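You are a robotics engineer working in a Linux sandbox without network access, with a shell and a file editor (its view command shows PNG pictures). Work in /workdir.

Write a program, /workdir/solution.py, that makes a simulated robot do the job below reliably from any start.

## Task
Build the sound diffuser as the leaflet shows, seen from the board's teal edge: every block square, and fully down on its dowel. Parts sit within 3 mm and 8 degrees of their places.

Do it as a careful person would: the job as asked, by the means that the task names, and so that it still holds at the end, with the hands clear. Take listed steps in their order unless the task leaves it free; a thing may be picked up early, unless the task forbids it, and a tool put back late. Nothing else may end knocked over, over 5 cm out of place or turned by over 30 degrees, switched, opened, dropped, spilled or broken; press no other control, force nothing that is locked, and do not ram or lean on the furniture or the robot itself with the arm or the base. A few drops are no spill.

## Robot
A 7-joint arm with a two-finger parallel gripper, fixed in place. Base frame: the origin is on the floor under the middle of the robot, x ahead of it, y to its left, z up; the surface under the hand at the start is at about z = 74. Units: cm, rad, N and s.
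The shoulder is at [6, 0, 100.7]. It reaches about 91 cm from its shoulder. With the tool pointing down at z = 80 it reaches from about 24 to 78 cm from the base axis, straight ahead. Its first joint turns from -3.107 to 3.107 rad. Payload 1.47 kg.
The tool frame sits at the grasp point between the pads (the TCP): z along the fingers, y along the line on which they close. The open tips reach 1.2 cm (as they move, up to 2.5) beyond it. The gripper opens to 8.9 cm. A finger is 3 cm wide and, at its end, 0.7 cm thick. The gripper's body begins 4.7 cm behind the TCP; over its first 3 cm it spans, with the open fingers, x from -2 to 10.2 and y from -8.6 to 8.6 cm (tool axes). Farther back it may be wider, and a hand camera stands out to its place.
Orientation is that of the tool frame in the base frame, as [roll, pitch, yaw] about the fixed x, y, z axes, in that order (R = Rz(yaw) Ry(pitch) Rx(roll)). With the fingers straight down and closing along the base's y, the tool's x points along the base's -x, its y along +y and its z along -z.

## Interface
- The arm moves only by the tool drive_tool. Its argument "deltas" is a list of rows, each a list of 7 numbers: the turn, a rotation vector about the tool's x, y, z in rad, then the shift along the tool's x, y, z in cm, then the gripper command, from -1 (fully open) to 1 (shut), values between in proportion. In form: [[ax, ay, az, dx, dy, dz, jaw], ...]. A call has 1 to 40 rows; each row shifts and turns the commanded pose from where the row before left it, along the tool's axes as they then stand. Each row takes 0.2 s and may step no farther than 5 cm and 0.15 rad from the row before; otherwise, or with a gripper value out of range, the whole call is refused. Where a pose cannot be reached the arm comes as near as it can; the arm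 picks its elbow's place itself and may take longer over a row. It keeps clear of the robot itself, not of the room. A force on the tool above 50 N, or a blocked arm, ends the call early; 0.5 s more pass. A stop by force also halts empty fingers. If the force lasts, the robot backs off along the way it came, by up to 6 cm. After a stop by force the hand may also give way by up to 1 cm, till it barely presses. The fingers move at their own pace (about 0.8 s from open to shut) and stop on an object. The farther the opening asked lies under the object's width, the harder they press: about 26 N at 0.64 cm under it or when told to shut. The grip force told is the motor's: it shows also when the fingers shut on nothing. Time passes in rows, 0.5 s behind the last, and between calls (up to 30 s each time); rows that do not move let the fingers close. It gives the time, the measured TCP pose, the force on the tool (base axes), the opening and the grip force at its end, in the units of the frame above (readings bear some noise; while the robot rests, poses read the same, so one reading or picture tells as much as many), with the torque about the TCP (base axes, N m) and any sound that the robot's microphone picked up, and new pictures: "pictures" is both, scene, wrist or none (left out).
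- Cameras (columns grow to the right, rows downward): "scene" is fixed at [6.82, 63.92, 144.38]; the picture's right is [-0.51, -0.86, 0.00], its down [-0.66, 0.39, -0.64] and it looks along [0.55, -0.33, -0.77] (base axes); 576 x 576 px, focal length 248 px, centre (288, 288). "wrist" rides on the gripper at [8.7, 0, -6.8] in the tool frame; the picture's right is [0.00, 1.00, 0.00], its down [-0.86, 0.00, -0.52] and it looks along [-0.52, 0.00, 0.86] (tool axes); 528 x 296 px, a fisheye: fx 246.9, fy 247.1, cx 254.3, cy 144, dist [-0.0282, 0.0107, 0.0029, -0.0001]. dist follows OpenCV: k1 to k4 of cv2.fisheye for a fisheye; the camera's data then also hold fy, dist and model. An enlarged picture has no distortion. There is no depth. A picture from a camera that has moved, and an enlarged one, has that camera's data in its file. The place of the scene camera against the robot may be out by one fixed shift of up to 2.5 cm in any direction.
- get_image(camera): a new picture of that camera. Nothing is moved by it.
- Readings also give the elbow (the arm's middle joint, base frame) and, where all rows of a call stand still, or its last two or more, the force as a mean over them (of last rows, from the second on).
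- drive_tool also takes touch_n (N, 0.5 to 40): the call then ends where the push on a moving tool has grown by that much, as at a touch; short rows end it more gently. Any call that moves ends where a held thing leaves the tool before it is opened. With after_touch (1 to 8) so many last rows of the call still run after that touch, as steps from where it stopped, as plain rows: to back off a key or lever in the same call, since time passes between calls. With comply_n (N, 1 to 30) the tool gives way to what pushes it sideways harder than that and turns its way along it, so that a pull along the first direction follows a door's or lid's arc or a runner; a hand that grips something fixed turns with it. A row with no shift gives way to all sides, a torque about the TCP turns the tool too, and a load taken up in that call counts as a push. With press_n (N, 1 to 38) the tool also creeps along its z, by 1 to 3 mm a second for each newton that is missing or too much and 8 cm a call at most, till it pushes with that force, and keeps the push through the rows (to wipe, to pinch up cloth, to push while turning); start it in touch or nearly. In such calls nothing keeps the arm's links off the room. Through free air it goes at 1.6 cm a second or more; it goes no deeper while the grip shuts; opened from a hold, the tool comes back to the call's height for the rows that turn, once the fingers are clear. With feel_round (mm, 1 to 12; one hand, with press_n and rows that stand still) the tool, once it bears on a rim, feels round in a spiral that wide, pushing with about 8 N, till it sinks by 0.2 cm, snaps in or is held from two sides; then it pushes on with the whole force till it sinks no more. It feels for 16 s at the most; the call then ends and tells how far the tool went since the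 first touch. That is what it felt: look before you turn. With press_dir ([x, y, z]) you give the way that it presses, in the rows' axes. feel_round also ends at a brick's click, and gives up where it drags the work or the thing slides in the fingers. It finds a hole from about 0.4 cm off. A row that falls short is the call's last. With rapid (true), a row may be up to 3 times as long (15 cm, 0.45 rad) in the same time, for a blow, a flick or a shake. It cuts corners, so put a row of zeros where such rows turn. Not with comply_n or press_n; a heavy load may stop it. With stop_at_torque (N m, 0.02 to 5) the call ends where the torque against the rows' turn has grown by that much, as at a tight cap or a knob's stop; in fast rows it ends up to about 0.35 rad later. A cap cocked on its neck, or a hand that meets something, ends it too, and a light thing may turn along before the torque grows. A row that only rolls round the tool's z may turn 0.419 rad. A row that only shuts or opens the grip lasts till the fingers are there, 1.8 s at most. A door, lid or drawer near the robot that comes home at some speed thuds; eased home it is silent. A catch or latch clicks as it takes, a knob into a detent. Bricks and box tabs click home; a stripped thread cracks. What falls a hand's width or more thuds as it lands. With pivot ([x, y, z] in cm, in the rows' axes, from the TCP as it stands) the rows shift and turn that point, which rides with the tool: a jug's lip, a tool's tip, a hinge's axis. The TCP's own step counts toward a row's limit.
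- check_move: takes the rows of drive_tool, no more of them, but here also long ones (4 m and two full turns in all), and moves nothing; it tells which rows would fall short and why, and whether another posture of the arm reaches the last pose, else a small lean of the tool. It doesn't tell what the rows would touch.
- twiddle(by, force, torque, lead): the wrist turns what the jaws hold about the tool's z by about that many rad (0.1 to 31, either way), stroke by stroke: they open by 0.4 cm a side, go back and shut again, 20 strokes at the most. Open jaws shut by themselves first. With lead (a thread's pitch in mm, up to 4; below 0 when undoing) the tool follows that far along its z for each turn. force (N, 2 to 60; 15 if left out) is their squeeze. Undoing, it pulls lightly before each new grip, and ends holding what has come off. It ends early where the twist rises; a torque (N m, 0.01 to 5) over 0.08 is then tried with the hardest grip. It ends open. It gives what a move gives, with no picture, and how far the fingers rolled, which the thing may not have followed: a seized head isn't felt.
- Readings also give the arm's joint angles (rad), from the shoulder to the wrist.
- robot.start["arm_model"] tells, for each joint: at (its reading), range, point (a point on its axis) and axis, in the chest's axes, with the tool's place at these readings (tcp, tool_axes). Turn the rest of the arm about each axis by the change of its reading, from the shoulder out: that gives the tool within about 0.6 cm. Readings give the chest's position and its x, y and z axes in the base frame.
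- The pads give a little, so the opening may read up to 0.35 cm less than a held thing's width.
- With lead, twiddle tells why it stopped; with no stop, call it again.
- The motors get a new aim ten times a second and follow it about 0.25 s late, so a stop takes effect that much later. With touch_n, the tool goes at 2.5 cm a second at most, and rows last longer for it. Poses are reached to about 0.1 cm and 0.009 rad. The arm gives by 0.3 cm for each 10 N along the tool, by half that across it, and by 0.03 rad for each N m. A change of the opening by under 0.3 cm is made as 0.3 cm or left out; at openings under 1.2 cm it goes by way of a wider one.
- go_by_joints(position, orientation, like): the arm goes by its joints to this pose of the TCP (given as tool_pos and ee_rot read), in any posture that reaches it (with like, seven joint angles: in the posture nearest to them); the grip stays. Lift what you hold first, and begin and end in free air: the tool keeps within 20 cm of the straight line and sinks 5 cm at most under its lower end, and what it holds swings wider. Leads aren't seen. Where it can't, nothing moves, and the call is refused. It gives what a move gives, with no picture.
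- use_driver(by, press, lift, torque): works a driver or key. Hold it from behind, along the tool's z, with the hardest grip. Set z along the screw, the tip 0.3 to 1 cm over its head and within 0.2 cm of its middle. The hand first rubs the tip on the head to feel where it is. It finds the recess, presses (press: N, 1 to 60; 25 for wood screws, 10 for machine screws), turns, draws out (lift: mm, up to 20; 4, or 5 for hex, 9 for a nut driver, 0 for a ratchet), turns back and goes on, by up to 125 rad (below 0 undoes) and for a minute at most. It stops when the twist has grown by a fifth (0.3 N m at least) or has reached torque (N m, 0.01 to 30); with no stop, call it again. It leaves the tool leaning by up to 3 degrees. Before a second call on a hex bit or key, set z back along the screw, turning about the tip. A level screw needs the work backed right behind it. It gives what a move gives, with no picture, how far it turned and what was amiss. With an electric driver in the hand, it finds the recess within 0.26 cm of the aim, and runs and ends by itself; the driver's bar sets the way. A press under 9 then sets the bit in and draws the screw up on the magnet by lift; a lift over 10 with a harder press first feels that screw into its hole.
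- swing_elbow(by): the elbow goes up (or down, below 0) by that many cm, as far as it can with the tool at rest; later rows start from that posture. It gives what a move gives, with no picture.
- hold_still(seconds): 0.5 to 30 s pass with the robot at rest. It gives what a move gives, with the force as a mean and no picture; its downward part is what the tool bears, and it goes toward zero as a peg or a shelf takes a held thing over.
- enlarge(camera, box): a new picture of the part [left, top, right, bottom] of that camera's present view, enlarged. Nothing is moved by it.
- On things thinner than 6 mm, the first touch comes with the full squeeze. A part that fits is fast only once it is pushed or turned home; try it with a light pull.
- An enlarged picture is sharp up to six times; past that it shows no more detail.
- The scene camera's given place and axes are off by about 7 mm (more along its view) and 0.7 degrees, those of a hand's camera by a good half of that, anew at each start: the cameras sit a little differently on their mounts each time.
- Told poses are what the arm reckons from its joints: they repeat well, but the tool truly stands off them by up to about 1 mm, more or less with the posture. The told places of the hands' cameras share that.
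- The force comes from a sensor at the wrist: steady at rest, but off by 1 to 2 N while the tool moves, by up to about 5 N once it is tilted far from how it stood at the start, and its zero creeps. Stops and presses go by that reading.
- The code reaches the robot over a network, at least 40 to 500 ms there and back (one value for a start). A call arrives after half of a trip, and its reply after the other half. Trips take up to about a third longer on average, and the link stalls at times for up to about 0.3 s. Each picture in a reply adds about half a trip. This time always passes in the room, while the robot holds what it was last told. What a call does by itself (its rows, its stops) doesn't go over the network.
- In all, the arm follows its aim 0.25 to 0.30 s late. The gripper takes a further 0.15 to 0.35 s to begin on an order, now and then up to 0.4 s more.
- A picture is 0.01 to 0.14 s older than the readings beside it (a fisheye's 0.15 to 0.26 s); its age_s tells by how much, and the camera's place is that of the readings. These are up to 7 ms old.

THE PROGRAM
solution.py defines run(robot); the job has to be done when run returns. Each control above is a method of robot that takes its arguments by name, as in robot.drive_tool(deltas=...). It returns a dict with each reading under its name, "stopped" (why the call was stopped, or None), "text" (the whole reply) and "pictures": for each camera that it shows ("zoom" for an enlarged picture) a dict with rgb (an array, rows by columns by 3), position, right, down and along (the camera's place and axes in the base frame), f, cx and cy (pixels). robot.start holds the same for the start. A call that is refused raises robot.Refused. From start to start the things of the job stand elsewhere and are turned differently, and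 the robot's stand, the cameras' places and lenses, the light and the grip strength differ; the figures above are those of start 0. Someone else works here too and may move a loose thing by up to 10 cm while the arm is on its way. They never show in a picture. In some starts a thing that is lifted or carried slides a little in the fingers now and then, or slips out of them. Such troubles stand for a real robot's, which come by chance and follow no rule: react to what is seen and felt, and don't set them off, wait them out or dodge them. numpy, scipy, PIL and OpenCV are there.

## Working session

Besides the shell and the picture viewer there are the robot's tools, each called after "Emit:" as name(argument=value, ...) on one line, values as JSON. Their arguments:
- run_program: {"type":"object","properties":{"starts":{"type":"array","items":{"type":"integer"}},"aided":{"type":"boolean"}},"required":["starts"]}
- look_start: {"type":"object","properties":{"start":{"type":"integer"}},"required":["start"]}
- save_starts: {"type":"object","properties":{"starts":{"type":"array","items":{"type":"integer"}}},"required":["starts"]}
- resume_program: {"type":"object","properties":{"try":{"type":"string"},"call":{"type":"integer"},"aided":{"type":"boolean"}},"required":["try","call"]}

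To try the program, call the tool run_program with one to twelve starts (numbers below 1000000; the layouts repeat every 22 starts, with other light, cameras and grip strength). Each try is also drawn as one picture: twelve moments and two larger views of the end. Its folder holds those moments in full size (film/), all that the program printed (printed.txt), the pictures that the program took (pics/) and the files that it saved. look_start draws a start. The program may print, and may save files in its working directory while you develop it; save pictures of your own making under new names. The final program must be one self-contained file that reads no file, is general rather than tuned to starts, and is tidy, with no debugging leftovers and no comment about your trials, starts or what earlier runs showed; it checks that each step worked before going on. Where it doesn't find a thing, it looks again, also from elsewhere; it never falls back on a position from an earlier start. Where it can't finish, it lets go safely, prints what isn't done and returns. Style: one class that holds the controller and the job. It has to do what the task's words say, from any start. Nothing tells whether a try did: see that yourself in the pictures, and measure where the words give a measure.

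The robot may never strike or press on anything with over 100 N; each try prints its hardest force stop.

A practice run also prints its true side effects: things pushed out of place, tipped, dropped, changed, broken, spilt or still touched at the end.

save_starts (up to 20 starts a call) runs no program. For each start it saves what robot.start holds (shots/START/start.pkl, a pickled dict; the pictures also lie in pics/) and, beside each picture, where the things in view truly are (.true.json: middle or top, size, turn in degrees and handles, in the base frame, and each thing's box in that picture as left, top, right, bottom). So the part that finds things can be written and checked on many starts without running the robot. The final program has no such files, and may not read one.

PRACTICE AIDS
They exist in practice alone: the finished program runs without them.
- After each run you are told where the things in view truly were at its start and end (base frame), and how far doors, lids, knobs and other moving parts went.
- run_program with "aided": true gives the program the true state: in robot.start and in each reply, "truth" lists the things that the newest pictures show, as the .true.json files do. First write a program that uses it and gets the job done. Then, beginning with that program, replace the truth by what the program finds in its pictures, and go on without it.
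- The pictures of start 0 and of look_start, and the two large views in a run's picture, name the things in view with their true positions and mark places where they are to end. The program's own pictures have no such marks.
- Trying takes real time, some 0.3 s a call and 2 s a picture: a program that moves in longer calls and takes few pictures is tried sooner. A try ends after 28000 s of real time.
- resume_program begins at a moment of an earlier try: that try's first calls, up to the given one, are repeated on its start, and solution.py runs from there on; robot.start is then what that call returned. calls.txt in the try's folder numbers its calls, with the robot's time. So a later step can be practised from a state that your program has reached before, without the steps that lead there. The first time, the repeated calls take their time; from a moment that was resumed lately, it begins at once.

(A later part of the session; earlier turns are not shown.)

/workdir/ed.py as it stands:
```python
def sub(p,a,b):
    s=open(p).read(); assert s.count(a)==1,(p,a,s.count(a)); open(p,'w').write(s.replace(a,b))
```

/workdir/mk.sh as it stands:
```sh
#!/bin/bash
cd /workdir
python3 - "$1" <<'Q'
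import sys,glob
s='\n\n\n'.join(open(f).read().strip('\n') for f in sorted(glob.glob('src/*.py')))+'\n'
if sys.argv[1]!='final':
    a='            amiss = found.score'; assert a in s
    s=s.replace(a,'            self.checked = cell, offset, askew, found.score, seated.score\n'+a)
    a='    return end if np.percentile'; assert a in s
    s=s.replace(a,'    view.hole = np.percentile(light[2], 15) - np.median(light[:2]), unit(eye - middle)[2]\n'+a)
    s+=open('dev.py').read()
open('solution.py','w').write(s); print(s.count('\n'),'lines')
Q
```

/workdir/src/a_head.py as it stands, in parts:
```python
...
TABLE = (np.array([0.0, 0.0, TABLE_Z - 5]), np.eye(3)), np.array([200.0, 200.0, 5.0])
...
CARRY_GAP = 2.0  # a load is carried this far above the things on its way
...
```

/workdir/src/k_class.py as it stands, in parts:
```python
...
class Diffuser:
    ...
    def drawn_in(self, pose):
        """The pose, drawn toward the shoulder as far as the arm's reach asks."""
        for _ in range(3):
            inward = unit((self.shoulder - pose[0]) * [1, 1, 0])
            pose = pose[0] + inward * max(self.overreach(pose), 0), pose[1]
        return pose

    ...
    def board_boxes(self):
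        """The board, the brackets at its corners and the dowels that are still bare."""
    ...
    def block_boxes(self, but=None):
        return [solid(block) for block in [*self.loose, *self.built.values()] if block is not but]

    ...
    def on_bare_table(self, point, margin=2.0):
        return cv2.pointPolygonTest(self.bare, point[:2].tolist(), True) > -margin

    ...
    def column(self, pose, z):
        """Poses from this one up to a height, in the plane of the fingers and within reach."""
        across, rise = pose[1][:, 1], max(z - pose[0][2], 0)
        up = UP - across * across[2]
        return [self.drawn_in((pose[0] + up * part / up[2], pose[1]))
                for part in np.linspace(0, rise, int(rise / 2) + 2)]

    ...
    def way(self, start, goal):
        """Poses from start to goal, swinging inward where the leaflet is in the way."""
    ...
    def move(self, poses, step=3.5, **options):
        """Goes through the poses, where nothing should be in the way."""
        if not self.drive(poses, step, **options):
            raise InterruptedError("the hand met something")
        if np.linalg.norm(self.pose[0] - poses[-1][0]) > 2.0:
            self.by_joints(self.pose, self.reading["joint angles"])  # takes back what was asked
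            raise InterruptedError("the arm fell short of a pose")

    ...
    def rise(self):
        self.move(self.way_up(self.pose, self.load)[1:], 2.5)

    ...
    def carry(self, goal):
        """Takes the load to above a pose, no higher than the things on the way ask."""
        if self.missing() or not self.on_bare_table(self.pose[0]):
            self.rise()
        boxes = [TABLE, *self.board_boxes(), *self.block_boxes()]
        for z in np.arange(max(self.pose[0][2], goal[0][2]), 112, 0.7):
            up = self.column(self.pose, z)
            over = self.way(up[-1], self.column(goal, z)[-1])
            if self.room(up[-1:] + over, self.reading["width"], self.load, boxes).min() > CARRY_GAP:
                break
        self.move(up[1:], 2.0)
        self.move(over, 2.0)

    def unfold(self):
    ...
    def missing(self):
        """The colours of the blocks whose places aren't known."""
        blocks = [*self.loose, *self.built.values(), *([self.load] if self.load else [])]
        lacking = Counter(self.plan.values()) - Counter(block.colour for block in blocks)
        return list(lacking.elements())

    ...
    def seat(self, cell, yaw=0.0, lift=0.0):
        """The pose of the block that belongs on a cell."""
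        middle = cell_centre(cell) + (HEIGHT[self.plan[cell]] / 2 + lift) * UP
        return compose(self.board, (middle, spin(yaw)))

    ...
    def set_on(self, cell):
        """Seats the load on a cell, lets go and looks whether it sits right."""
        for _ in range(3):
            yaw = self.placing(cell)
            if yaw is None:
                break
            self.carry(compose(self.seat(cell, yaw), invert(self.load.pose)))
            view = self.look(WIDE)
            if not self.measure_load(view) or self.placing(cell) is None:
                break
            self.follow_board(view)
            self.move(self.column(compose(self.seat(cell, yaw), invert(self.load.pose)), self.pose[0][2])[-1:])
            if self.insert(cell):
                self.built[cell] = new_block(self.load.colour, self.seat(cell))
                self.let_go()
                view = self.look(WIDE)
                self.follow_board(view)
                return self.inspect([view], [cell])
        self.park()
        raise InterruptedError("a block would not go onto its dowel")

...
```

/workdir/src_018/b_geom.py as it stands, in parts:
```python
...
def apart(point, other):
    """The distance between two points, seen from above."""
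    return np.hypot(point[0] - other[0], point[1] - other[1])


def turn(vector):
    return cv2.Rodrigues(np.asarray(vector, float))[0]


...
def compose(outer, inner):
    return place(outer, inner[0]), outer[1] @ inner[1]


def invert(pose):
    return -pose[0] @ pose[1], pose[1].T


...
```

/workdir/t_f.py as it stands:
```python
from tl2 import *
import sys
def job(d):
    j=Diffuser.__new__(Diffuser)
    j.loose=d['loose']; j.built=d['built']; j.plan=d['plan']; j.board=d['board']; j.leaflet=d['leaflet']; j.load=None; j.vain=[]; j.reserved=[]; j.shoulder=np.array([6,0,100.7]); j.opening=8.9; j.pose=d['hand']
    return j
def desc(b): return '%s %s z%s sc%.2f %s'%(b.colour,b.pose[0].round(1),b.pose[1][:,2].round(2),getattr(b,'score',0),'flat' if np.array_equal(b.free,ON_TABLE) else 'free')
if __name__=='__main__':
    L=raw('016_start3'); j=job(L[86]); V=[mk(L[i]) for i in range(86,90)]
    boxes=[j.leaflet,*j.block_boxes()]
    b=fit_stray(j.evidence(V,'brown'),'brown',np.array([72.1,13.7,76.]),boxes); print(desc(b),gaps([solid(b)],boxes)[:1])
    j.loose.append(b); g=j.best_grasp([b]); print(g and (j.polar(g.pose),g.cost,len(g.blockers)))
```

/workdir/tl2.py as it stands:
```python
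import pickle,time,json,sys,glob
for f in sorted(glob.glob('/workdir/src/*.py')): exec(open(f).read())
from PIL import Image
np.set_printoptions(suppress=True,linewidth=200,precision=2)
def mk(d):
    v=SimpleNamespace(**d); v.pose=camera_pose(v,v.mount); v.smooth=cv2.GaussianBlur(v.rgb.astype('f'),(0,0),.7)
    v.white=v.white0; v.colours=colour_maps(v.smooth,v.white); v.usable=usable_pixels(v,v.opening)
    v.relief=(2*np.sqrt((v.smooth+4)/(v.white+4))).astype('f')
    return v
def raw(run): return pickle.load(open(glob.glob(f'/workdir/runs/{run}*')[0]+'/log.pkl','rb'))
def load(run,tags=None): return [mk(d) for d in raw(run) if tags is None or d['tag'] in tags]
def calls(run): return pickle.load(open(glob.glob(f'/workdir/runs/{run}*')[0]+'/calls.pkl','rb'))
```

```bash
cd /workdir && export OMP_NUM_THREADS=1 && cp -r src src_019 && python3 - <<'E'
from ed import sub
K='src/k_class.py'
sub(K,'''        """Takes the load to above a pose, no higher than the things on the way ask."""
        if self.missing() or not self.on_bare_table(self.pose[0]):
            self.rise()
        boxes = [TABLE, *self.board_boxes(), *self.block_boxes()]
        for z in np.arange(max(self.pose[0][2], goal[0][2]), 112, 0.7):
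            up = self.column(self.pose, z)
            over = self.way(up[-1], self.column(goal, z)[-1])
            if self.room(up[-1:] + over, self.reading["width"], self.load, boxes).min() > CARRY_GAP:
                break
        self.move(up[1:], 2.0)
        self.move(over, 2.0)
''','''        """Takes the load to above a pose, rising only as the things on the way ask."""
        if self.missing() or not self.on_bare_table(self.pose[0]):
            self.rise()
        boxes, path = [TABLE, *self.board_boxes(), *self.block_boxes()], [self.pose]
        for position, axes in self.way(self.pose, goal):
            for lift in np.arange(0, 30, 0.7):
                up = self.column(path[-1], path[-1][0][2] + lift)
                ahead = self.drawn_in((np.array([*position[:2], up[-1][0][2]]), axes))
                if self.room([up[-1], ahead], self.reading["width"], self.load, boxes).min() > CARRY_GAP:
                    break
            path += [*(up[1:] if lift else []), ahead]
        self.move(path[1:], 2.0)
''')
sub(K,'''            self.move(self.column(compose(self.seat(cell, yaw), invert(self.load.pose)), self.pose[0][2])[-1:])
''','''            goal = compose(self.seat(cell, yaw), invert(self.load.pose))
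            self.move(self.column(goal, self.pose[0][2])[-1:])
''')
E
cat > t_cy.py <<'E'
from t_f import *
# carry paths offline: least clearance along the dense path, heights, time
old={}
for f in sorted(glob.glob('/workdir/src_019/*.py')): exec(open(f).read(),old)
R=[]
for d in sorted(sum([glob.glob(f'runs/{r}*') for r in sys.argv[1:]],[])):
    L=pickle.load(open(d+'/log.pkl','rb')); C=pickle.load(open(d+'/calls.pkl','rb'))
    for i,x in enumerate(L):
        if x['tag'] in('set_on','park') and x['load'] and L[i-1]['tag']=='approach':
            c=[c for c in C if L[i-1]['n']<c['n']<x['n'] and 'set_fingers' in c['by']][0]
            res=[]
            for K in (old['Diffuser'],Diffuser):
                j=K.__new__(K); j.__dict__.update(job(x).__dict__); j.load=x['load']; j.reading=c; j.opening=0; j.on_bare_table=lambda *a:True
                j.pose=np.array(c['tool_pos']),Rotation.from_euler('xyz',c['ee_rot']).as_matrix(); P=[j.pose]
                j.move=lambda p,*a:P.extend(p); j.missing=lambda:[]
                g=(x['hand'][0]-[0,0,0],x['hand'][1]); g=(np.array([*g[0][:2],min(g[0][2],P[0][0][2]+1.5)]),g[1])
                t=time.time(); j.carry(g); t=time.time()-t
                D=[]
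                for a,b in zip(P,P[1:]):
                    rv=Rotation.from_matrix(a[1].T@b[1]).as_rotvec()
                    D+=[(a[0]+(b[0]-a[0])*s,a[1]@turn(rv*s)) for s in (.5,1)]
                D=[p for p in D if apart(p[0],P[0][0])>.5]
                room=j.room(D,4,j.load,[TABLE,*j.board_boxes(),*j.block_boxes()]).min() if D else 9
                lf=j.room(P,4,j.load,[j.leaflet])[0]
                res+=[room,lf,np.mean([p[0][2]-P[0][0][2] for p in P]),P[-1][0][2]-P[0][0][2],t,apart(P[-1][0],g[0])]
            R.append(res)
            if res[6]<1.5 or res[7]<min(res[1]-.5,2) or res[11]>.3: print(d[5:],i,x['tag'],np.round(res,1))
print(np.percentile(R,[0,5,50,95,100],axis=0))
E
python3 t_cy.py 019 017
```

```text
017_start6 73 park [ 0.1 25.1  8.4  9.9  0.2  0.   0.2 25.1  7.7  9.1  0.   0. ]
019_start108 128 set_on [ 0.7  3.4  9.6 14.1  0.1  0.   0.7  3.4  9.5 14.   0.   0. ]
[[ 0.07 -0.59  1.65  2.2   0.01  0.    0.16 -0.59  1.57  2.1   0.01  0.  ]
 [ 2.09  3.59  1.79  2.2   0.01  0.    2.    3.59  1.71  2.1   0.01  0.  ]
 [ 2.33 14.4   8.1   9.9   0.14  0.02  2.08 14.09  5.99  9.8   0.04  0.  ]
 [ 2.67 24.63 10.76 14.1   0.3   0.05  2.42 23.88  9.99 14.    0.06  0.  ]
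 [ 3.36 36.16 11.56 14.1   0.48  0.11  3.35 36.16 11.29 14.    0.08  0.  ]]
```

```bash
cd /workdir && ./mk.sh
```

```text
1562 lines
```

Emit:
run_program(starts=[100,107,108,109,110,111,112,113,114,115])

```text
start 100: the program ran to its end; ended at 1554 s after 840 calls; force stops 0; side effects: none; picture: runs/020_start100/film.png
truly, at the start (base frame, cm): medium diffuser block middle [15.1, 56.2, 77.8], turned -111.0 degrees; short diffuser block middle [24.1, 75.9, 75.3], turned -178.0 degrees; tall diffuser block middle [44.1, 62.5, 79.1], turned -64.0 degrees; low diffuser block middle [46.0, 13.3, 76.5], turned -54.0 degrees; medium diffuser block middle [6.8, 58.9, 77.8], turned -118.0 degrees; low diffuser block middle [31.1, 28.6, 76.5], turned -144.0 degrees; tall diffuser block middle [74.5, 13.2, 79.1], turned -4.0 degrees; medium diffuser block middle [61.4, 21.3, 77.8], turned 27.0 degrees; short diffuser block middle [58.1, 12.7, 75.3], turned -164.0 degrees; medium diffuser block middle [30.5, 43.4, 77.8], turned 166.0 degrees; low diffuser block middle [71.1, 22.6, 76.5], turned -85.0 degrees; short diffuser block middle [31.6, 67.3, 75.3], turned -177.0 degrees; tall diffuser block middle [74.9, -5.9, 79.1], turned 76.0 degrees; tall diffuser block middle [33.3, 58.9, 79.1], turned 26.0 degrees; low diffuser block middle [35.6, 48.6, 76.5], turned 14.0 degrees; short diffuser block middle [53.7, 51.9, 75.3], turned 25.0 degrees
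truly, at the end (base frame, cm): medium diffuser block middle [45.1, 38.2, 79.3], turned -135.0 degrees; short diffuser block middle [45.1, 32.3, 76.8], turned 134.0 degrees; tall diffuser block middle [39.3, 38.2, 80.6], turned -45.0 degrees; low diffuser block middle [56.9, 38.2, 78.0], turned -45.0 degrees; medium diffuser block middle [59.8, 35.2, 79.3], turned -135.0 degrees; low diffuser block middle [51.0, 26.4, 78.0], turned -135.0 degrees; tall diffuser block middle [48.1, 41.1, 80.6], turned 45.0 degrees; medium diffuser block middle [53.9, 35.2, 79.3], turned -135.0 degrees; short diffuser block middle [51.0, 44.0, 76.8], turned -45.0 degrees; medium diffuser block middle [48.1, 47.0, 79.3], turned 135.0 degrees; low diffuser block middle [48.1, 35.2, 78.0], turned -136.0 degrees; short diffuser block middle [56.9, 32.3, 76.8], turned 135.0 degrees; tall diffuser block middle [54.0, 41.1, 80.6], turned 135.0 degrees; tall diffuser block middle [53.9, 29.4, 80.6], turned 45.0 degrees; low diffuser block middle [42.2, 35.3, 78.0], turned 45.0 degrees; short diffuser block middle [51.0, 32.3, 76.8], turned 45.0 degrees
Looking again: a block slipped out of the fingers.
Looking again: a block slipped out of the fingers.
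Looking again: a block slipped out of the fingers.
The diffuser is built.
built 17 calls 840 pics 173 t 1554.0

start 107: the program ran to its end; ended at 1420 s after 795 calls; force stops 0; side effects: none; picture: runs/020_start107/film.png
truly, at the start (base frame, cm): medium diffuser block middle [21.6, 73.4, 77.8], turned -145.0 degrees; short diffuser block middle [10.0, 62.6, 75.3], turned -110.0 degrees; tall diffuser block middle [24.5, 59.5, 79.1], turned -34.0 degrees; low diffuser block middle [55.3, 14.6, 76.5], turned -116.0 degrees; medium diffuser block middle [23.8, 36.5, 77.8], turned -59.0 degrees; low diffuser block middle [65.8, 33.0, 76.5], turned 101.0 degrees; tall diffuser block middle [65.5, 16.3, 79.1], turned 127.0 degrees; medium diffuser block middle [74.7, 8.9, 77.8], turned -30.0 degrees; short diffuser block middle [57.8, 23.8, 75.3], turned 170.0 degrees; medium diffuser block middle [17.1, 42.6, 77.8], turned -103.0 degrees; low diffuser block middle [60.9, 45.3, 76.5], turned 171.0 degrees; short diffuser block middle [28.0, 49.3, 75.3], turned 98.0 degrees; tall diffuser block middle [76.6, 21.6, 79.1], turned 109.0 degrees; tall diffuser block middle [32.3, 64.6, 79.1], turned -78.0 degrees; low diffuser block middle [25.8, 81.1, 76.5], turned -98.0 degrees; short diffuser block middle [41.7, 22.8, 75.3], turned 167.0 degrees
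truly, at the end (base frame, cm): medium diffuser block middle [41.6, 41.8, 79.3], turned -135.0 degrees; short diffuser block middle [47.5, 47.7, 76.8], turned -135.0 degrees; tall diffuser block middle [50.4, 44.8, 80.6], turned -45.0 degrees; low diffuser block middle [41.6, 47.7, 78.0], turned -135.0 degrees; medium diffuser block middle [56.3, 38.9, 79.3], turned -45.0 degrees; low diffuser block middle [53.4, 41.9, 78.0], turned 135.0 degrees; tall diffuser block middle [44.5, 44.8, 80.6], turned 135.0 degrees; medium diffuser block middle [50.4, 38.9, 79.3], turned 45.0 degrees; short diffuser block middle [53.4, 36.0, 76.8], turned 135.0 degrees; medium diffuser block middle [44.5, 50.7, 79.3], turned -135.0 degrees; low diffuser block middle [38.7, 38.9, 78.0], turned -135.0 degrees; short diffuser block middle [47.5, 36.0, 76.8], turned -135.0 degrees; tall diffuser block middle [35.8, 41.9, 80.6], turned 135.0 degrees; tall diffuser block middle [50.4, 33.0, 80.6], turned -135.0 degrees; low diffuser block middle [47.5, 30.1, 78.0], turned -135.0 degrees; short diffuser block middle [41.6, 36.0, 76.8], turned 135.0 degrees
Looking again: a block is not where it was.
Looking again: a block slipped out of the fingers.
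Looking again: a block slipped out of the fingers.
Looking again: a block slipped out of the fingers.
The diffuser is built.
built 17 calls 795 pics 177 t 1420.4

start 108: the program ran to its end; ended at 1366 s after 817 calls; force stops 0; side effects: none; picture: runs/020_start108/film.png
truly, at the start (base frame, cm): medium diffuser block middle [16.2, 49.8, 77.8], turned 9.0 degrees; short diffuser block middle [33.2, 61.3, 75.3], turned -74.0 degrees; tall diffuser block middle [56.0, 50.1, 79.1], turned -9.0 degrees; low diffuser block middle [54.5, 21.1, 76.5], turned 166.0 degrees; medium diffuser block middle [7.8, 52.8, 77.8], turned -150.0 degrees; low diffuser block middle [34.4, 22.9, 76.5], turned -140.0 degrees; tall diffuser block middle [66.6, 9.4, 79.1], turned -143.0 degrees; medium diffuser block middle [67.8, 37.2, 77.8], turned 63.0 degrees; short diffuser block middle [52.9, 11.6, 75.3], turned -58.0 degrees; medium diffuser block middle [25.7, 50.8, 77.8], turned 12.0 degrees; low diffuser block middle [72.6, 27.6, 76.5], turned -62.0 degrees; short diffuser block middle [36.8, 29.9, 75.3], turned 120.0 degrees; tall diffuser block middle [63.0, 28.7, 79.1], turned -170.0 degrees; tall diffuser block middle [36.2, 77.9, 79.1], turned 167.0 degrees; low diffuser block middle [13.1, 71.3, 76.5], turned 122.0 degrees; short diffuser block middle [26.2, 71.4, 75.3], turned -64.0 degrees
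truly, at the end (base frame, cm): medium diffuser block middle [56.2, 39.0, 79.3], turned -45.0 degrees; short diffuser block middle [53.3, 36.1, 76.8], turned -136.0 degrees; tall diffuser block middle [50.4, 33.1, 80.6], turned -45.0 degrees; low diffuser block middle [44.5, 39.0, 78.0], turned -135.0 degrees; medium diffuser block middle [44.5, 50.7, 79.3], turned 135.0 degrees; low diffuser block middle [53.3, 41.9, 78.0], turned -135.0 degrees; tall diffuser block middle [44.5, 44.9, 80.6], turned -135.0 degrees; medium diffuser block middle [41.5, 41.9, 79.3], turned 45.0 degrees; short diffuser block middle [47.4, 47.8, 76.8], turned 45.0 degrees; medium diffuser block middle [50.4, 39.0, 79.3], turned -45.0 degrees; low diffuser block middle [47.4, 30.2, 78.0], turned -45.0 degrees; short diffuser block middle [47.4, 36.1, 76.8], turned -135.0 degrees; tall diffuser block middle [50.3, 44.9, 80.6], turned -135.0 degrees; tall diffuser block middle [35.7, 41.9, 80.6], turned 135.0 degrees; low diffuser block middle [41.5, 47.8, 78.0], turned 45.0 degrees; short diffuser block middle [41.6, 36.1, 76.8], turned -135.0 degrees
Looking again: a block slipped out of the fingers.
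Looking again: a block would not go onto its dowel.
Looking again: a block slipped out of the fingers.
The diffuser is built.
built 17 calls 817 pics 161 t 1366.4

start 109: the program ran to its end; ended at 1817 s after 937 calls; force stops 0; side effects: none; picture: runs/020_start109/film.png
truly, at the start (base frame, cm): medium diffuser block middle [7.4, 71.7, 77.8], turned 79.0 degrees; short diffuser block middle [23.0, 65.4, 75.3], turned 62.0 degrees; tall diffuser block middle [32.5, 73.5, 79.1], turned -74.0 degrees; low diffuser block middle [48.3, 19.1, 76.5], turned -147.0 degrees; medium diffuser block middle [25.2, 53.9, 77.8], turned 25.0 degrees; low diffuser block middle [63.5, 36.4, 76.5], turned 162.0 degrees; tall diffuser block middle [73.4, 11.0, 79.1], turned -71.0 degrees; medium diffuser block middle [58.9, 17.3, 77.8], turned -171.0 degrees; short diffuser block middle [31.3, 22.7, 75.3], turned -18.0 degrees; medium diffuser block middle [6.1, 60.6, 77.8], turned -64.0 degrees; low diffuser block middle [38.7, 20.1, 76.5], turned 48.0 degrees; short diffuser block middle [29.2, 60.1, 75.3], turned -62.0 degrees; tall diffuser block middle [56.3, 0.6, 79.1], turned -1.0 degrees; tall diffuser block middle [14.1, 41.8, 79.1], turned 43.0 degrees; low diffuser block middle [15.3, 52.4, 76.5], turned -164.0 degrees; short diffuser block middle [22.6, 32.6, 75.3], turned -73.0 degrees
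truly, at the end (base frame, cm): medium diffuser block middle [34.5, 41.9, 79.3], turned 45.0 degrees; short diffuser block middle [40.4, 36.1, 76.8], turned -45.0 degrees; tall diffuser block middle [43.3, 33.1, 80.6], turned -135.0 degrees; low diffuser block middle [46.2, 41.9, 78.0], turned -135.0 degrees; medium diffuser block middle [43.3, 39.0, 79.3], turned 46.0 degrees; low diffuser block middle [31.6, 39.0, 78.0], turned -135.0 degrees; tall diffuser block middle [37.4, 44.8, 80.6], turned -45.0 degrees; medium diffuser block middle [37.4, 50.7, 79.3], turned -135.0 degrees; short diffuser block middle [46.2, 36.1, 76.8], turned 45.0 degrees; medium diffuser block middle [49.2, 39.0, 79.3], turned -135.0 degrees; low diffuser block middle [34.5, 47.8, 78.0], turned 45.0 degrees; short diffuser block middle [34.5, 36.1, 76.8], turned -45.0 degrees; tall diffuser block middle [43.3, 44.9, 80.6], turned 45.0 degrees; tall diffuser block middle [28.6, 41.9, 80.6], turned 45.0 degrees; low diffuser block middle [40.3, 30.2, 78.0], turned 135.0 degrees; short diffuser block middle [40.4, 47.8, 76.8], turned -45.0 degrees
Looking again: a block slipped out of the fingers.
Looking again: a block slipped out of the fingers.
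Looking again: a block slipped out of the fingers.
Looking again: a block slipped out of the fingers.
Looking again: a tan block can't be found.
The diffuser is built.
built 17 calls 937 pics 209 t 1817.3

start 110: the program ran to its end; ended at 1175 s after 595 calls; force stops 0; side effects: none; picture: runs/020_start110/film.png
truly, at the start (base frame, cm): medium diffuser block middle [27.5, 48.9, 77.8], turned 46.0 degrees; short diffuser block middle [24.5, 78.5, 75.3], turned -23.0 degrees; tall diffuser block middle [26.6, 70.9, 79.1], turned 45.0 degrees; low diffuser block middle [63.3, 1.2, 76.5], turned -136.0 degrees; medium diffuser block middle [40.7, 63.0, 77.8], turned -89.0 degrees; low diffuser block middle [71.1, 28.9, 76.5], turned 151.0 degrees; tall diffuser block middle [73.2, 8.9, 79.1], turned 167.0 degrees; medium diffuser block middle [52.9, 20.9, 77.8], turned 22.0 degrees; short diffuser block middle [64.2, 44.4, 75.3], turned 122.0 degrees; medium diffuser block middle [25.5, 62.2, 77.8], turned 130.0 degrees; low diffuser block middle [44.6, 19.4, 76.5], turned -67.0 degrees; short diffuser block middle [34.8, 31.8, 75.3], turned 145.0 degrees; tall diffuser block middle [60.9, 30.1, 79.1], turned 29.0 degrees; tall diffuser block middle [24.8, 38.0, 79.1], turned 132.0 degrees; low diffuser block middle [54.2, 54.8, 76.5], turned -131.0 degrees; short diffuser block middle [16.9, 57.3, 75.3], turned 167.0 degrees
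truly, at the end (base frame, cm): medium diffuser block middle [56.3, 38.9, 79.3], turned 45.0 degrees; short diffuser block middle [41.6, 36.0, 76.8], turned -45.0 degrees; tall diffuser block middle [50.5, 44.8, 80.6], turned 45.0 degrees; low diffuser block middle [44.6, 38.9, 78.0], turned -45.0 degrees; medium diffuser block middle [41.6, 41.8, 79.3], turned -135.0 degrees; low diffuser block middle [38.7, 38.9, 78.0], turned -135.0 degrees; tall diffuser block middle [50.5, 33.0, 80.6], turned -135.0 degrees; medium diffuser block middle [44.6, 50.7, 79.3], turned 45.0 degrees; short diffuser block middle [47.5, 36.0, 76.8], turned 45.0 degrees; medium diffuser block middle [50.5, 38.9, 79.3], turned 135.0 degrees; low diffuser block middle [53.4, 41.9, 78.0], turned -45.0 degrees; short diffuser block middle [53.4, 36.0, 76.8], turned -135.0 degrees; tall diffuser block middle [44.6, 44.8, 80.6], turned 45.0 degrees; tall diffuser block middle [35.8, 41.9, 80.6], turned 135.0 degrees; low diffuser block middle [47.5, 30.1, 78.0], turned -135.0 degrees; short diffuser block middle [47.5, 47.7, 76.8], turned 135.0 degrees
The diffuser is built.
built 17 calls 595 pics 105 t 1175.1

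start 111: the program ran to its end; ended at 988 s after 563 calls; force stops 0; side effects: none; picture: runs/020_start111/film.png
truly, at the start (base frame, cm): medium diffuser block middle [12.2, 54.5, 77.8], turned 47.0 degrees; short diffuser block middle [43.7, 59.6, 75.3], turned -42.0 degrees; tall diffuser block middle [-8.6, 69.4, 79.1], turned 154.0 degrees; low diffuser block middle [56.3, 41.6, 76.5], turned 90.0 degrees; medium diffuser block middle [31.9, 73.3, 77.8], turned -23.0 degrees; low diffuser block middle [58.2, 18.2, 76.5], turned -130.0 degrees; tall diffuser block middle [60.8, 30.4, 79.1], turned 171.0 degrees; medium diffuser block middle [50.3, 35.6, 77.8], turned -110.0 degrees; short diffuser block middle [43.1, 27.2, 75.3], turned 71.0 degrees; medium diffuser block middle [14.6, 62.1, 77.8], turned 70.0 degrees; low diffuser block middle [20.8, 37.9, 76.5], turned -83.0 degrees; short diffuser block middle [26.7, 68.0, 75.3], turned -125.0 degrees; tall diffuser block middle [50.6, 16.0, 79.1], turned 25.0 degrees; tall diffuser block middle [8.7, 73.5, 79.1], turned -180.0 degrees; low diffuser block middle [1.7, 54.7, 76.5], turned -144.0 degrees; short diffuser block middle [8.6, 44.0, 75.3], turned 3.0 degrees
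truly, at the end (base frame, cm): medium diffuser block middle [36.2, 46.0, 79.3], turned 45.0 degrees; short diffuser block middle [27.4, 43.1, 76.8], turned -135.0 degrees; tall diffuser block middle [36.2, 40.2, 80.6], turned 135.0 degrees; low diffuser block middle [30.3, 46.1, 78.0], turned 45.0 degrees; medium diffuser block middle [27.4, 49.0, 79.3], turned -45.0 degrees; low diffuser block middle [33.3, 37.3, 78.0], turned -135.0 degrees; tall diffuser block middle [30.3, 51.9, 80.6], turned -135.0 degrees; medium diffuser block middle [42.1, 46.1, 79.3], turned -135.0 degrees; short diffuser block middle [39.2, 43.1, 76.8], turned -135.0 degrees; medium diffuser block middle [30.3, 57.8, 79.3], turned 45.0 degrees; low diffuser block middle [24.5, 46.1, 78.0], turned -135.0 degrees; short diffuser block middle [33.3, 43.1, 76.8], turned -135.0 degrees; tall diffuser block middle [36.2, 51.9, 80.6], turned 45.0 degrees; tall diffuser block middle [21.5, 49.0, 80.6], turned 135.0 degrees; low diffuser block middle [27.4, 54.9, 78.0], turned 135.0 degrees; short diffuser block middle [33.3, 54.9, 76.8], turned 45.0 degrees
The diffuser is built.
built 17 calls 563 pics 102 t 988.1

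start 112: the program ran to its end; ended at 1356 s after 721 calls; force stops 0; side effects: none; picture: runs/020_start112/film.png
truly, at the start (base frame, cm): medium diffuser block middle [13.6, 48.7, 77.8], turned 121.0 degrees; short diffuser block middle [18.2, 35.8, 75.3], turned 87.0 degrees; tall diffuser block middle [39.7, 60.3, 79.1], turned -6.0 degrees; low diffuser block middle [24.6, 28.4, 76.5], turned -90.0 degrees; medium diffuser block middle [28.9, 52.8, 77.8], turned 51.0 degrees; low diffuser block middle [66.1, 25.7, 76.5], turned 77.0 degrees; tall diffuser block middle [59.3, 19.4, 79.1], turned 128.0 degrees; medium diffuser block middle [47.4, 10.7, 77.8], turned -104.0 degrees; short diffuser block middle [75.6, 19.5, 75.3], turned -119.0 degrees; medium diffuser block middle [8.0, 54.9, 77.8], turned -96.0 degrees; low diffuser block middle [33.0, 22.1, 76.5], turned 49.0 degrees; short diffuser block middle [27.8, 68.3, 75.3], turned 58.0 degrees; tall diffuser block middle [77.3, 11.1, 79.1], turned -70.0 degrees; tall diffuser block middle [22.4, 73.0, 79.1], turned 30.0 degrees; low diffuser block middle [16.6, 66.6, 76.5], turned -57.0 degrees; short diffuser block middle [28.8, 41.4, 75.3], turned 177.0 degrees
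truly, at the end (base frame, cm): medium diffuser block middle [41.6, 34.7, 79.3], turned 45.0 degrees; short diffuser block middle [53.4, 28.9, 76.8], turned 135.0 degrees; tall diffuser block middle [44.6, 37.7, 80.6], turned -45.0 degrees; low diffuser block middle [41.6, 40.6, 78.0], turned -135.0 degrees; medium diffuser block middle [56.3, 31.8, 79.3], turned 45.0 degrees; low diffuser block middle [44.6, 31.8, 78.0], turned 45.0 degrees; tall diffuser block middle [50.5, 37.7, 80.6], turned 135.0 degrees; medium diffuser block middle [50.4, 31.8, 79.3], turned -45.0 degrees; short diffuser block middle [41.7, 28.9, 76.8], turned -45.0 degrees; medium diffuser block middle [44.6, 43.6, 79.3], turned -135.0 degrees; low diffuser block middle [53.4, 34.8, 78.0], turned 45.0 degrees; short diffuser block middle [47.5, 28.9, 76.8], turned 135.0 degrees; tall diffuser block middle [50.4, 26.0, 80.6], turned -45.0 degrees; tall diffuser block middle [35.7, 34.8, 80.6], turned 45.0 degrees; low diffuser block middle [47.5, 23.0, 78.0], turned 135.0 degrees; short diffuser block middle [47.5, 40.7, 76.8], turned -135.0 degrees
Looking again: a block is not where it was.
Looking again: a block slipped out of the fingers.
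Looking again: a block slipped out of the fingers.
The diffuser is built.
built 17 calls 721 pics 150 t 1356.1

start 113: the program ran to its end; ended at 913 s after 504 calls; force stops 0; side effects: none; picture: runs/020_start113/film.png
truly, at the start (base frame, cm): medium diffuser block middle [54.1, 19.6, 77.8], turned -81.0 degrees; short diffuser block middle [71.8, 22.0, 75.3], turned -34.0 degrees; tall diffuser block middle [70.8, 32.8, 79.1], turned 56.0 degrees; low diffuser block middle [40.5, -5.3, 76.5], turned -174.0 degrees; medium diffuser block middle [45.9, 41.8, 77.8], turned 148.0 degrees; low diffuser block middle [38.5, -12.2, 76.5], turned 171.0 degrees; tall diffuser block middle [68.7, -22.5, 79.1], turned -49.0 degrees; medium diffuser block middle [37.3, -44.5, 77.8], turned 73.0 degrees; short diffuser block middle [49.3, -29.1, 75.3], turned 139.0 degrees; medium diffuser block middle [43.7, 29.3, 77.8], turned 90.0 degrees; low diffuser block middle [51.0, -37.0, 76.5], turned 132.0 degrees; short diffuser block middle [69.9, 5.5, 75.3], turned 9.0 degrees; tall diffuser block middle [71.2, -3.5, 79.1], turned 4.0 degrees; tall diffuser block middle [42.3, 21.6, 79.1], turned 152.0 degrees; low diffuser block middle [59.4, 25.6, 76.5], turned 2.0 degrees; short diffuser block middle [60.2, 35.2, 75.3], turned 58.0 degrees
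truly, at the end (base frame, cm): medium diffuser block middle [62.3, -7.3, 79.3], turned -90.0 degrees; short diffuser block middle [58.2, -7.4, 76.8], turned 180.0 degrees; tall diffuser block middle [49.9, 9.3, 80.6], turned 0.0 degrees; low diffuser block middle [49.9, -7.4, 78.0], turned 180.0 degrees; medium diffuser block middle [62.3, 9.3, 79.3], turned 90.0 degrees; low diffuser block middle [49.9, 5.1, 78.0], turned -90.0 degrees; tall diffuser block middle [58.2, 5.1, 80.6], turned 0.0 degrees; medium diffuser block middle [58.2, -3.2, 79.3], turned 90.0 degrees; short diffuser block middle [62.3, 5.1, 76.8], turned 180.0 degrees; medium diffuser block middle [54.0, 5.1, 79.3], turned 0.0 degrees; low diffuser block middle [58.2, 9.2, 78.0], turned -180.0 degrees; short diffuser block middle [49.9, 0.9, 76.8], turned -90.0 degrees; tall diffuser block middle [62.3, 0.9, 80.6], turned 0.0 degrees; tall diffuser block middle [54.0, -7.3, 80.6], turned 90.0 degrees; low diffuser block middle [54.0, 1.0, 78.0], turned -90.0 degrees; short diffuser block middle [54.0, -3.2, 76.8], turned 0.0 degrees
The diffuser is built.
built 17 calls 504 pics 95 t 913.1

start 114: the program ran to its end; ended at 1311 s after 725 calls; force stops 0; side effects: none; picture: runs/020_start114/film.png
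truly, at the start (base frame, cm): medium diffuser block middle [3.6, 49.7, 77.8], turned -12.0 degrees; short diffuser block middle [6.4, 60.2, 75.3], turned 25.0 degrees; tall diffuser block middle [25.1, 31.2, 79.1], turned 91.0 degrees; low diffuser block middle [60.3, 21.6, 76.5], turned 180.0 degrees; medium diffuser block middle [30.7, 48.6, 77.8], turned -41.0 degrees; low diffuser block middle [59.1, 12.3, 76.5], turned 110.0 degrees; tall diffuser block middle [55.3, 3.7, 79.1], turned -14.0 degrees; medium diffuser block middle [71.6, 16.4, 77.8], turned -46.0 degrees; short diffuser block middle [78.3, 7.9, 75.3], turned 87.0 degrees; medium diffuser block middle [18.4, 46.3, 77.8], turned 57.0 degrees; low diffuser block middle [33.8, 21.2, 76.5], turned 177.0 degrees; short diffuser block middle [23.9, 55.5, 75.3], turned 99.0 degrees; tall diffuser block middle [79.3, 18.2, 79.1], turned -87.0 degrees; tall diffuser block middle [14.0, 57.3, 79.1], turned 30.0 degrees; low diffuser block middle [40.5, 60.6, 76.5], turned 74.0 degrees; short diffuser block middle [10.7, 41.7, 75.3], turned 77.0 degrees
truly, at the end (base frame, cm): medium diffuser block middle [41.0, 47.1, 79.3], turned -45.0 degrees; short diffuser block middle [44.0, 32.4, 76.8], turned -45.0 degrees; tall diffuser block middle [32.2, 38.3, 80.6], turned 45.0 degrees; low diffuser block middle [41.0, 35.4, 78.0], turned -135.0 degrees; medium diffuser block middle [38.1, 38.3, 79.3], turned -46.0 degrees; low diffuser block middle [49.8, 38.3, 78.0], turned 135.0 degrees; tall diffuser block middle [46.9, 41.2, 80.6], turned 45.0 degrees; medium diffuser block middle [46.9, 35.4, 79.3], turned -46.0 degrees; short diffuser block middle [38.1, 32.4, 76.8], turned 134.0 degrees; medium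 diffuser block middle [52.8, 35.4, 79.3], turned 44.0 degrees; low diffuser block middle [44.0, 26.6, 78.0], turned -45.0 degrees; short diffuser block middle [49.8, 32.4, 76.8], turned 134.0 degrees; tall diffuser block middle [46.9, 29.5, 80.6], turned -45.0 degrees; tall diffuser block middle [41.0, 41.2, 80.6], turned -46.0 degrees; low diffuser block middle [38.1, 44.2, 78.0], turned 45.0 degrees; short diffuser block middle [44.0, 44.2, 76.8], turned 44.0 degrees
Looking again: a block slipped out of the fingers.
Looking again: a block slipped out of the fingers.
The diffuser is built.
built 17 calls 725 pics 146 t 1311.0

start 115: the program ran to its end; ended at 1570 s after 841 calls; force stops 1, the hardest at 58 N; side effects: none; picture: runs/020_start115/film.png
truly, at the start (base frame, cm): medium diffuser block middle [33.0, 56.8, 77.8], turned 168.0 degrees; short diffuser block middle [17.4, 59.9, 75.3], turned 127.0 degrees; tall diffuser block middle [24.1, 48.6, 79.1], turned -126.0 degrees; low diffuser block middle [45.4, 20.5, 76.5], turned -12.0 degrees; medium diffuser block middle [37.2, 25.5, 77.8], turned 7.0 degrees; low diffuser block middle [73.0, -1.4, 76.5], turned 89.0 degrees; tall diffuser block middle [58.7, 1.7, 79.1], turned 53.0 degrees; medium diffuser block middle [79.5, 16.8, 77.8], turned -150.0 degrees; short diffuser block middle [85.5, 9.4, 75.3], turned 125.0 degrees; medium diffuser block middle [26.4, 37.3, 77.8], turned -57.0 degrees; low diffuser block middle [59.0, 12.9, 76.5], turned -19.0 degrees; short diffuser block middle [43.5, 46.8, 75.3], turned 83.0 degrees; tall diffuser block middle [68.5, 22.7, 79.1], turned 74.0 degrees; tall diffuser block middle [24.9, 69.6, 79.1], turned 83.0 degrees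; low diffuser block middle [41.7, 66.4, 76.5], turned 65.0 degrees; short diffuser block middle [12.4, 48.5, 75.3], turned 67.0 degrees
truly, at the end (base frame, cm): medium diffuser block middle [51.6, 43.6, 79.3], turned 135.0 degrees; short diffuser block middle [54.5, 40.7, 76.8], turned 45.0 degrees; tall diffuser block middle [57.5, 37.7, 80.6], turned -135.0 degrees; low diffuser block middle [51.6, 31.9, 78.0], turned 45.0 degrees; medium diffuser block middle [63.4, 31.9, 79.3], turned 45.0 degrees; low diffuser block middle [60.4, 34.8, 78.0], turned 135.0 degrees; tall diffuser block middle [57.4, 26.0, 80.6], turned 135.0 degrees; medium diffuser block middle [48.7, 34.8, 79.3], turned -135.0 degrees; short diffuser block middle [48.7, 29.0, 76.8], turned -135.0 degrees; medium diffuser block middle [57.5, 31.9, 79.3], turned -45.0 degrees; low diffuser block middle [48.7, 40.7, 78.0], turned -45.0 degrees; short diffuser block middle [60.4, 29.0, 76.8], turned -135.0 degrees; tall diffuser block middle [51.6, 37.7, 80.6], turned 135.0 degrees; tall diffuser block middle [42.8, 34.8, 80.6], turned 45.0 degrees; low diffuser block middle [54.5, 23.1, 78.0], turned 135.0 degrees; short diffuser block middle [54.6, 29.0, 76.8], turned 45.0 degrees
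Looking again: a block slipped out of the fingers.
Looking again: a block slipped out of the fingers.
Looking again: the hand met something.
Looking again: the place for a block wasn't bare.
Looking again: a block slipped out of the fingers.
The diffuser is built.
built 17 calls 841 pics 177 t 1570.4
```

```bash
cd /workdir && export OMP_NUM_THREADS=1; ./tr.sh 020_start115 | grep -v unfold | cut -c1-190
```

```text
== 020_start115
73 t124 LOST [39.21 47.7 89.39] [-20.02 0.43 13.91] ['drive', 'drive', 'move', 'carry', 'carry', 'set_on'] 
116 t198 find_stray blue blue [34.7 49.5 75.3] z[0. 0. 1.] sc1.00 flat 25s 
207 t376 measure_load True [-0.35 -0. 0.8] 25.9 
223 t416 measure_load True [0.27 -0. 1.87] -8.4 
233 t432 stop {} foot [0.02 -0.02 -7.85] F [1.1, -0.3, -0.6] [0.03, 0.17, -0.03] ['stopped in row 1: the held thing left the tool; the commande'] 
273 t502 find_stray blue blue [49.9 26.6 76.7] z[0.01 -0. 1.] sc0.96 free 23s 
288 t528 choose 1 blue [49.9 26.6 76.7] z[0.01 -0. 1.] sc0.96 free [50.51 0.54 78.79 0.37 0.75] o6.2 c16 0s 
296 t546 pick w 4.11 
297 t555 short [1.73 -0.18 0.52] [48.06 1.42 90.74 0.01 0.76] [1.614, -0.002, -0.124, 2.285, 2.819, -0.101, -2.766] 
303 t562 measure_load True [-1.23 0. 0.37] 38.1 
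307 t569 stop {'touch_n': 5} foot [-22.32 -1.97 27.03] F [0.9, -0.4, -0.7] [0.05, 0.04, 0.13] [] 
335 t613 survey 16 [] [] 
353 t649 measure_load False [-1.23 0. 0.37] 38.1 
356 t662 stop {'touch_n': 5} foot [-42.23 -15.88 -0.8] F [0.7, -0.3, -0.7] [0.06, 0.09, 0.08] ['stopped in row 4: touch; the commanded pose now lies on the '] 
497 t932 measure_load True [-0.26 0. 0.54] 8.6 
571 t1077 short [-0.1 -0.1 -0.91] [65.45 0.51 88.74 0.28 -0.01] [0.394, 0.737, 0.173, 1.22, -0.12, 1.206, -0.22] 
606 t1142 measure_load True [-0.43 0. 0.61] 8.4 
723 t1360 measure_load True [-0.63 0. 0.59] 8.5 
738 t1386 LOST [39.78 44.68 86.81] [-17.36 -1.38 11.33] ['rest', 'drive', 'drive', 'move', 'carry', 'carry'] 
781 t1461 find_stray tan tan [38.2 48.5 79.1] z[0. 0. 1.] sc0.93 flat 34s 
```

```bash
cd /workdir && export OMP_NUM_THREADS=1 && ./tr.sh 020_start108 020_start109 | grep -v unfold | cut -c1-135
```

```text
== 020_start108
123 t196 LOST [46.96 35.75 83.22] [4.03 -2.62 7.72] ['drive', 'drive', 'move', 'carry', 'carry', 'set_on'] 
166 t260 find_stray blue blue [44.7 35.1 76.8] z[0.01 -0.02 1.] sc0.98 free 24s 
181 t285 choose 1 blue [44.7 35.1 76.8] z[0.01 -0.02 1.] sc0.98 free [51.73 0.74 78.86 -0.04 0.45] o6.2 c15 0s 
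192 t307 measure_load True [-0.36 0. 0.85] 25.2 
208 t340 measure_load True [0.31 0. -0.01] -8.7 
214 t349 stop {'touch_n': 10} foot [4.13 -2.13 1.63] F [-0.2, -0.4, 0.9] [0.05, -0.03, -0.01] ['stopped in row 5: touch; the commanded 
215 t351 stop {'press_n': 10} foot [4.11 -1.96 1.59] F [-1.1, -1.6, 9.9] [0.03, -0.04, -0.02] [] 
217 t357 stop {'press_n': 10, 'feel_round': 3} foot [4.19 -1.86 0.93] F [-0.4, -0.5, 0.4] [0.07, -0.06, 0.0] ['stopped in row 5: it san
217 t357 insert False 
220 t360 measure_load True [0.28 0. -0.01] -8.7 
220 t360 follow_board [-0.1 -1.96] -0.02 
226 t369 stop {'touch_n': 10} foot [4.15 -2.14 1.61] F [-0.2, -0.5, 1.0] [0.08, -0.05, -0.01] ['stopped in row 4: touch; the commanded 
227 t370 stop {'press_n': 10} foot [4.15 -2.01 1.58] F [-1.2, -1.4, 10.3] [0.02, -0.05, 0.0] [] 
229 t376 stop {'press_n': 10, 'feel_round': 3} foot [4.13 -1.71 0.92] F [-0.3, -0.3, 0.6] [0.06, -0.07, 0.0] ['stopped in row 5: it san
229 t376 insert False 
232 t379 measure_load True [0.28 -0. -0.01] -8.7 
238 t388 stop {'touch_n': 10} foot [4.17 -2.08 1.56] F [-0.2, -0.4, 0.6] [0.04, -0.03, 0.0] ['stopped in row 5: touch; the commanded po
239 t390 stop {'press_n': 10} foot [4.16 -1.98 1.57] F [-1.9, -1.9, 11.7] [0.01, -0.05, 0.0] [] 
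241 t395 stop {'press_n': 10, 'feel_round': 3} foot [4.14 -1.71 0.93] F [-0.2, -0.3, 0.7] [0.03, -0.04, 0.0] ['stopped in row 5: it san
241 t395 insert False 
332 t544 measure_load True [-0.08 0. 0.55] 8.6 
533 t897 measure_load True [-0.08 -0. 0.69] -0.1 
547 t918 stop {'press_n': 10} foot [8.33 6.18 0.19] F [1.2, -1.4, -1.3] [0.01, -0.08, 0.01] [] 
602 t1010 stop {'press_n': 10} foot [-4.11 -2.06 0.3] F [-0.2, -0.5, -1.1] [0.03, -0.01, 0.01] [] 
691 t1161 measure_load True [-2.66 -0. 0.17] 34.2 
706 t1185 LOST [33.46 53.41 87.61] [-17.97 0.34 12.03] ['rest', 'drive', 'drive', 'move', 'carry', 'carry'] 
749 t1254 find_stray tan tan [31.9 56.7 79.1] z[0. 0. 1.] sc0.92 flat 26s 
== 020_start109
105 t188 LOST [43.94 33.95 83.19] [8.09 -0.88 7.76] ['drive', 'drive', 'move', 'carry', 'carry', 'set_on'] 
145 t260 find_stray blue blue [42. 31.6 77.3] z[-0.19 -0.3 0.93] sc0.97 free 23s 
160 t289 choose 0 blue [42. 31.6 77.3] z[-0.19 -0.3 0.93] sc0.97 free [47.54 0.72 79.43 0.27 0.3] o6.2 c2 1s 
171 t310 measure_load True [-0.31 0. 0.81] -3.8 
308 t580 stop {'press_n': 10} foot [0.01 -2.1 0.46] F [-0.4, 0.5, -0.5] [0.06, -0.15, 0.0] [] 
405 t773 measure_load True [0.19 -0. 0.09] -0.4 
411 t786 stop {'touch_n': 5} foot [8.22 6.15 3.33] F [-0.4, -0.3, 0.7] [0.04, -0.09, 0.0] ['stopped in row 19: touch; the commanded pos
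411 t786 insert False 
414 t789 measure_load True [-0.14 0. 0.95] 0.1 
470 t899 measure_load True [0.57 -0. 0.85] 1.6 
488 t932 stop {'press_n': 10, 'feel_round': 3} foot [-4.13 -1.92 -0.17] F [-0.7, -0.9, 0.4] [0.07, -0.09, -0.01] ['stopped in row 5: it
489 t933 stop {'press_n': 12, 'comply_n': 2} foot [-4.13 -1.89 -0.18] F [-2.7, -3.9, 10.9] [-0.06, -0.25, -0.08] [] 
554 t1067 LOST [27.36 40.54 95.05] [-8.3 -8.07 19.56] ['drive', 'drive', 'move', 'carry', 'carry', 'set_on'] 
594 t1142 find_stray tan tan [19.3 35.6 76.] z[0.75 0.66 0.] sc0.99 flat 25s 
619 t1192 LOST [28.63 70.32 87.06] [-28.42 13.92 11.58] ['rest', 'drive', 'drive', 'move', 'carry', 'carry'] 
662 t1275 find_stray tan tan [32.4 73.3 79.1] z[0. 0. 1.] sc0.92 flat 28s 
690 t1332 measure_load True [-2.13 0. 0.47] 26.1 
719 t1391 choose 2 tan [19.2 35.7 76.] z[0.75 0.66 0.] sc0.99 flat [38.05 1.22 77.39 -0.49 0.] o6.2 c23 0s 
725 t1403 approach False tan [19.3 35.6 76.] z[0.75 0.67 0.] sc0.99 flat [0.36 0.29] 
726 t1405 choose 1 tan [19.3 35.6 76.] z[0.75 0.67 0.] sc0.99 flat [38.57 1.2 77.82 -0.48 -0.52] o6.2 c14 0s 
732 t1416 approach False tan [19.4 35.5 76.] z[-0.75 -0.67 -0.] sc0.99 flat [1.06 0.67] 
733 t1419 choose 1 tan [19.4 35.5 76.] z[-0.75 -0.67 -0.] sc0.99 flat [36.97 1.22 77.49 -0.5 1.05] o6.2 c15 0s 
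744 t1444 measure_load True [-0.72 -0. -3.35] -30.0 
760 t1475 LOST [28.18 42.05 97.77] [-8.77 -6.45 22.29] ['rest', 'drive', 'drive', 'move', 'carry', 'carry'] 
823 t1596 find_stray tan None 63s 
823 t1596 survey 16 ['tan'] [] 
838 t1629 inspect True (1, 3) [-0.78 -0.3 -0.4] 0.6 0.56 0.56 
878 t1707 find_stray tan tan [25.6 43. 80.6] z[0. -0. 1.] sc0.93 free 27s 
893 t1735 inspect True (1, 3) [-0.76 -0.1 -0.22] 0.7 0.58 0.58 
893 t1735 choose 0 tan [25.6 43. 80.6] z[0. -0. 1.] sc0.93 free [47.21 1.14 86.03 -0.25 0.] o6.2 c0 0s 
915 t1778 stop {'press_n': 10, 'feel_round': 3} foot [-8.35 -5.94 -0.19] F [-0.5, -0.4, 0.7] [0.03, -0.04, 0.01] ['stopped in row 5: it
916 t1780 stop {'press_n': 12, 'comply_n': 2} foot [-8.32 -5.9 -0.2] F [-2.7, -2.1, 9.2] [-0.09, -0.05, -0.06] [] 
935 t1810 inspect True (1, 3) [-0.71 0.02 -0.26] 1.4 0.60 0.60 
```

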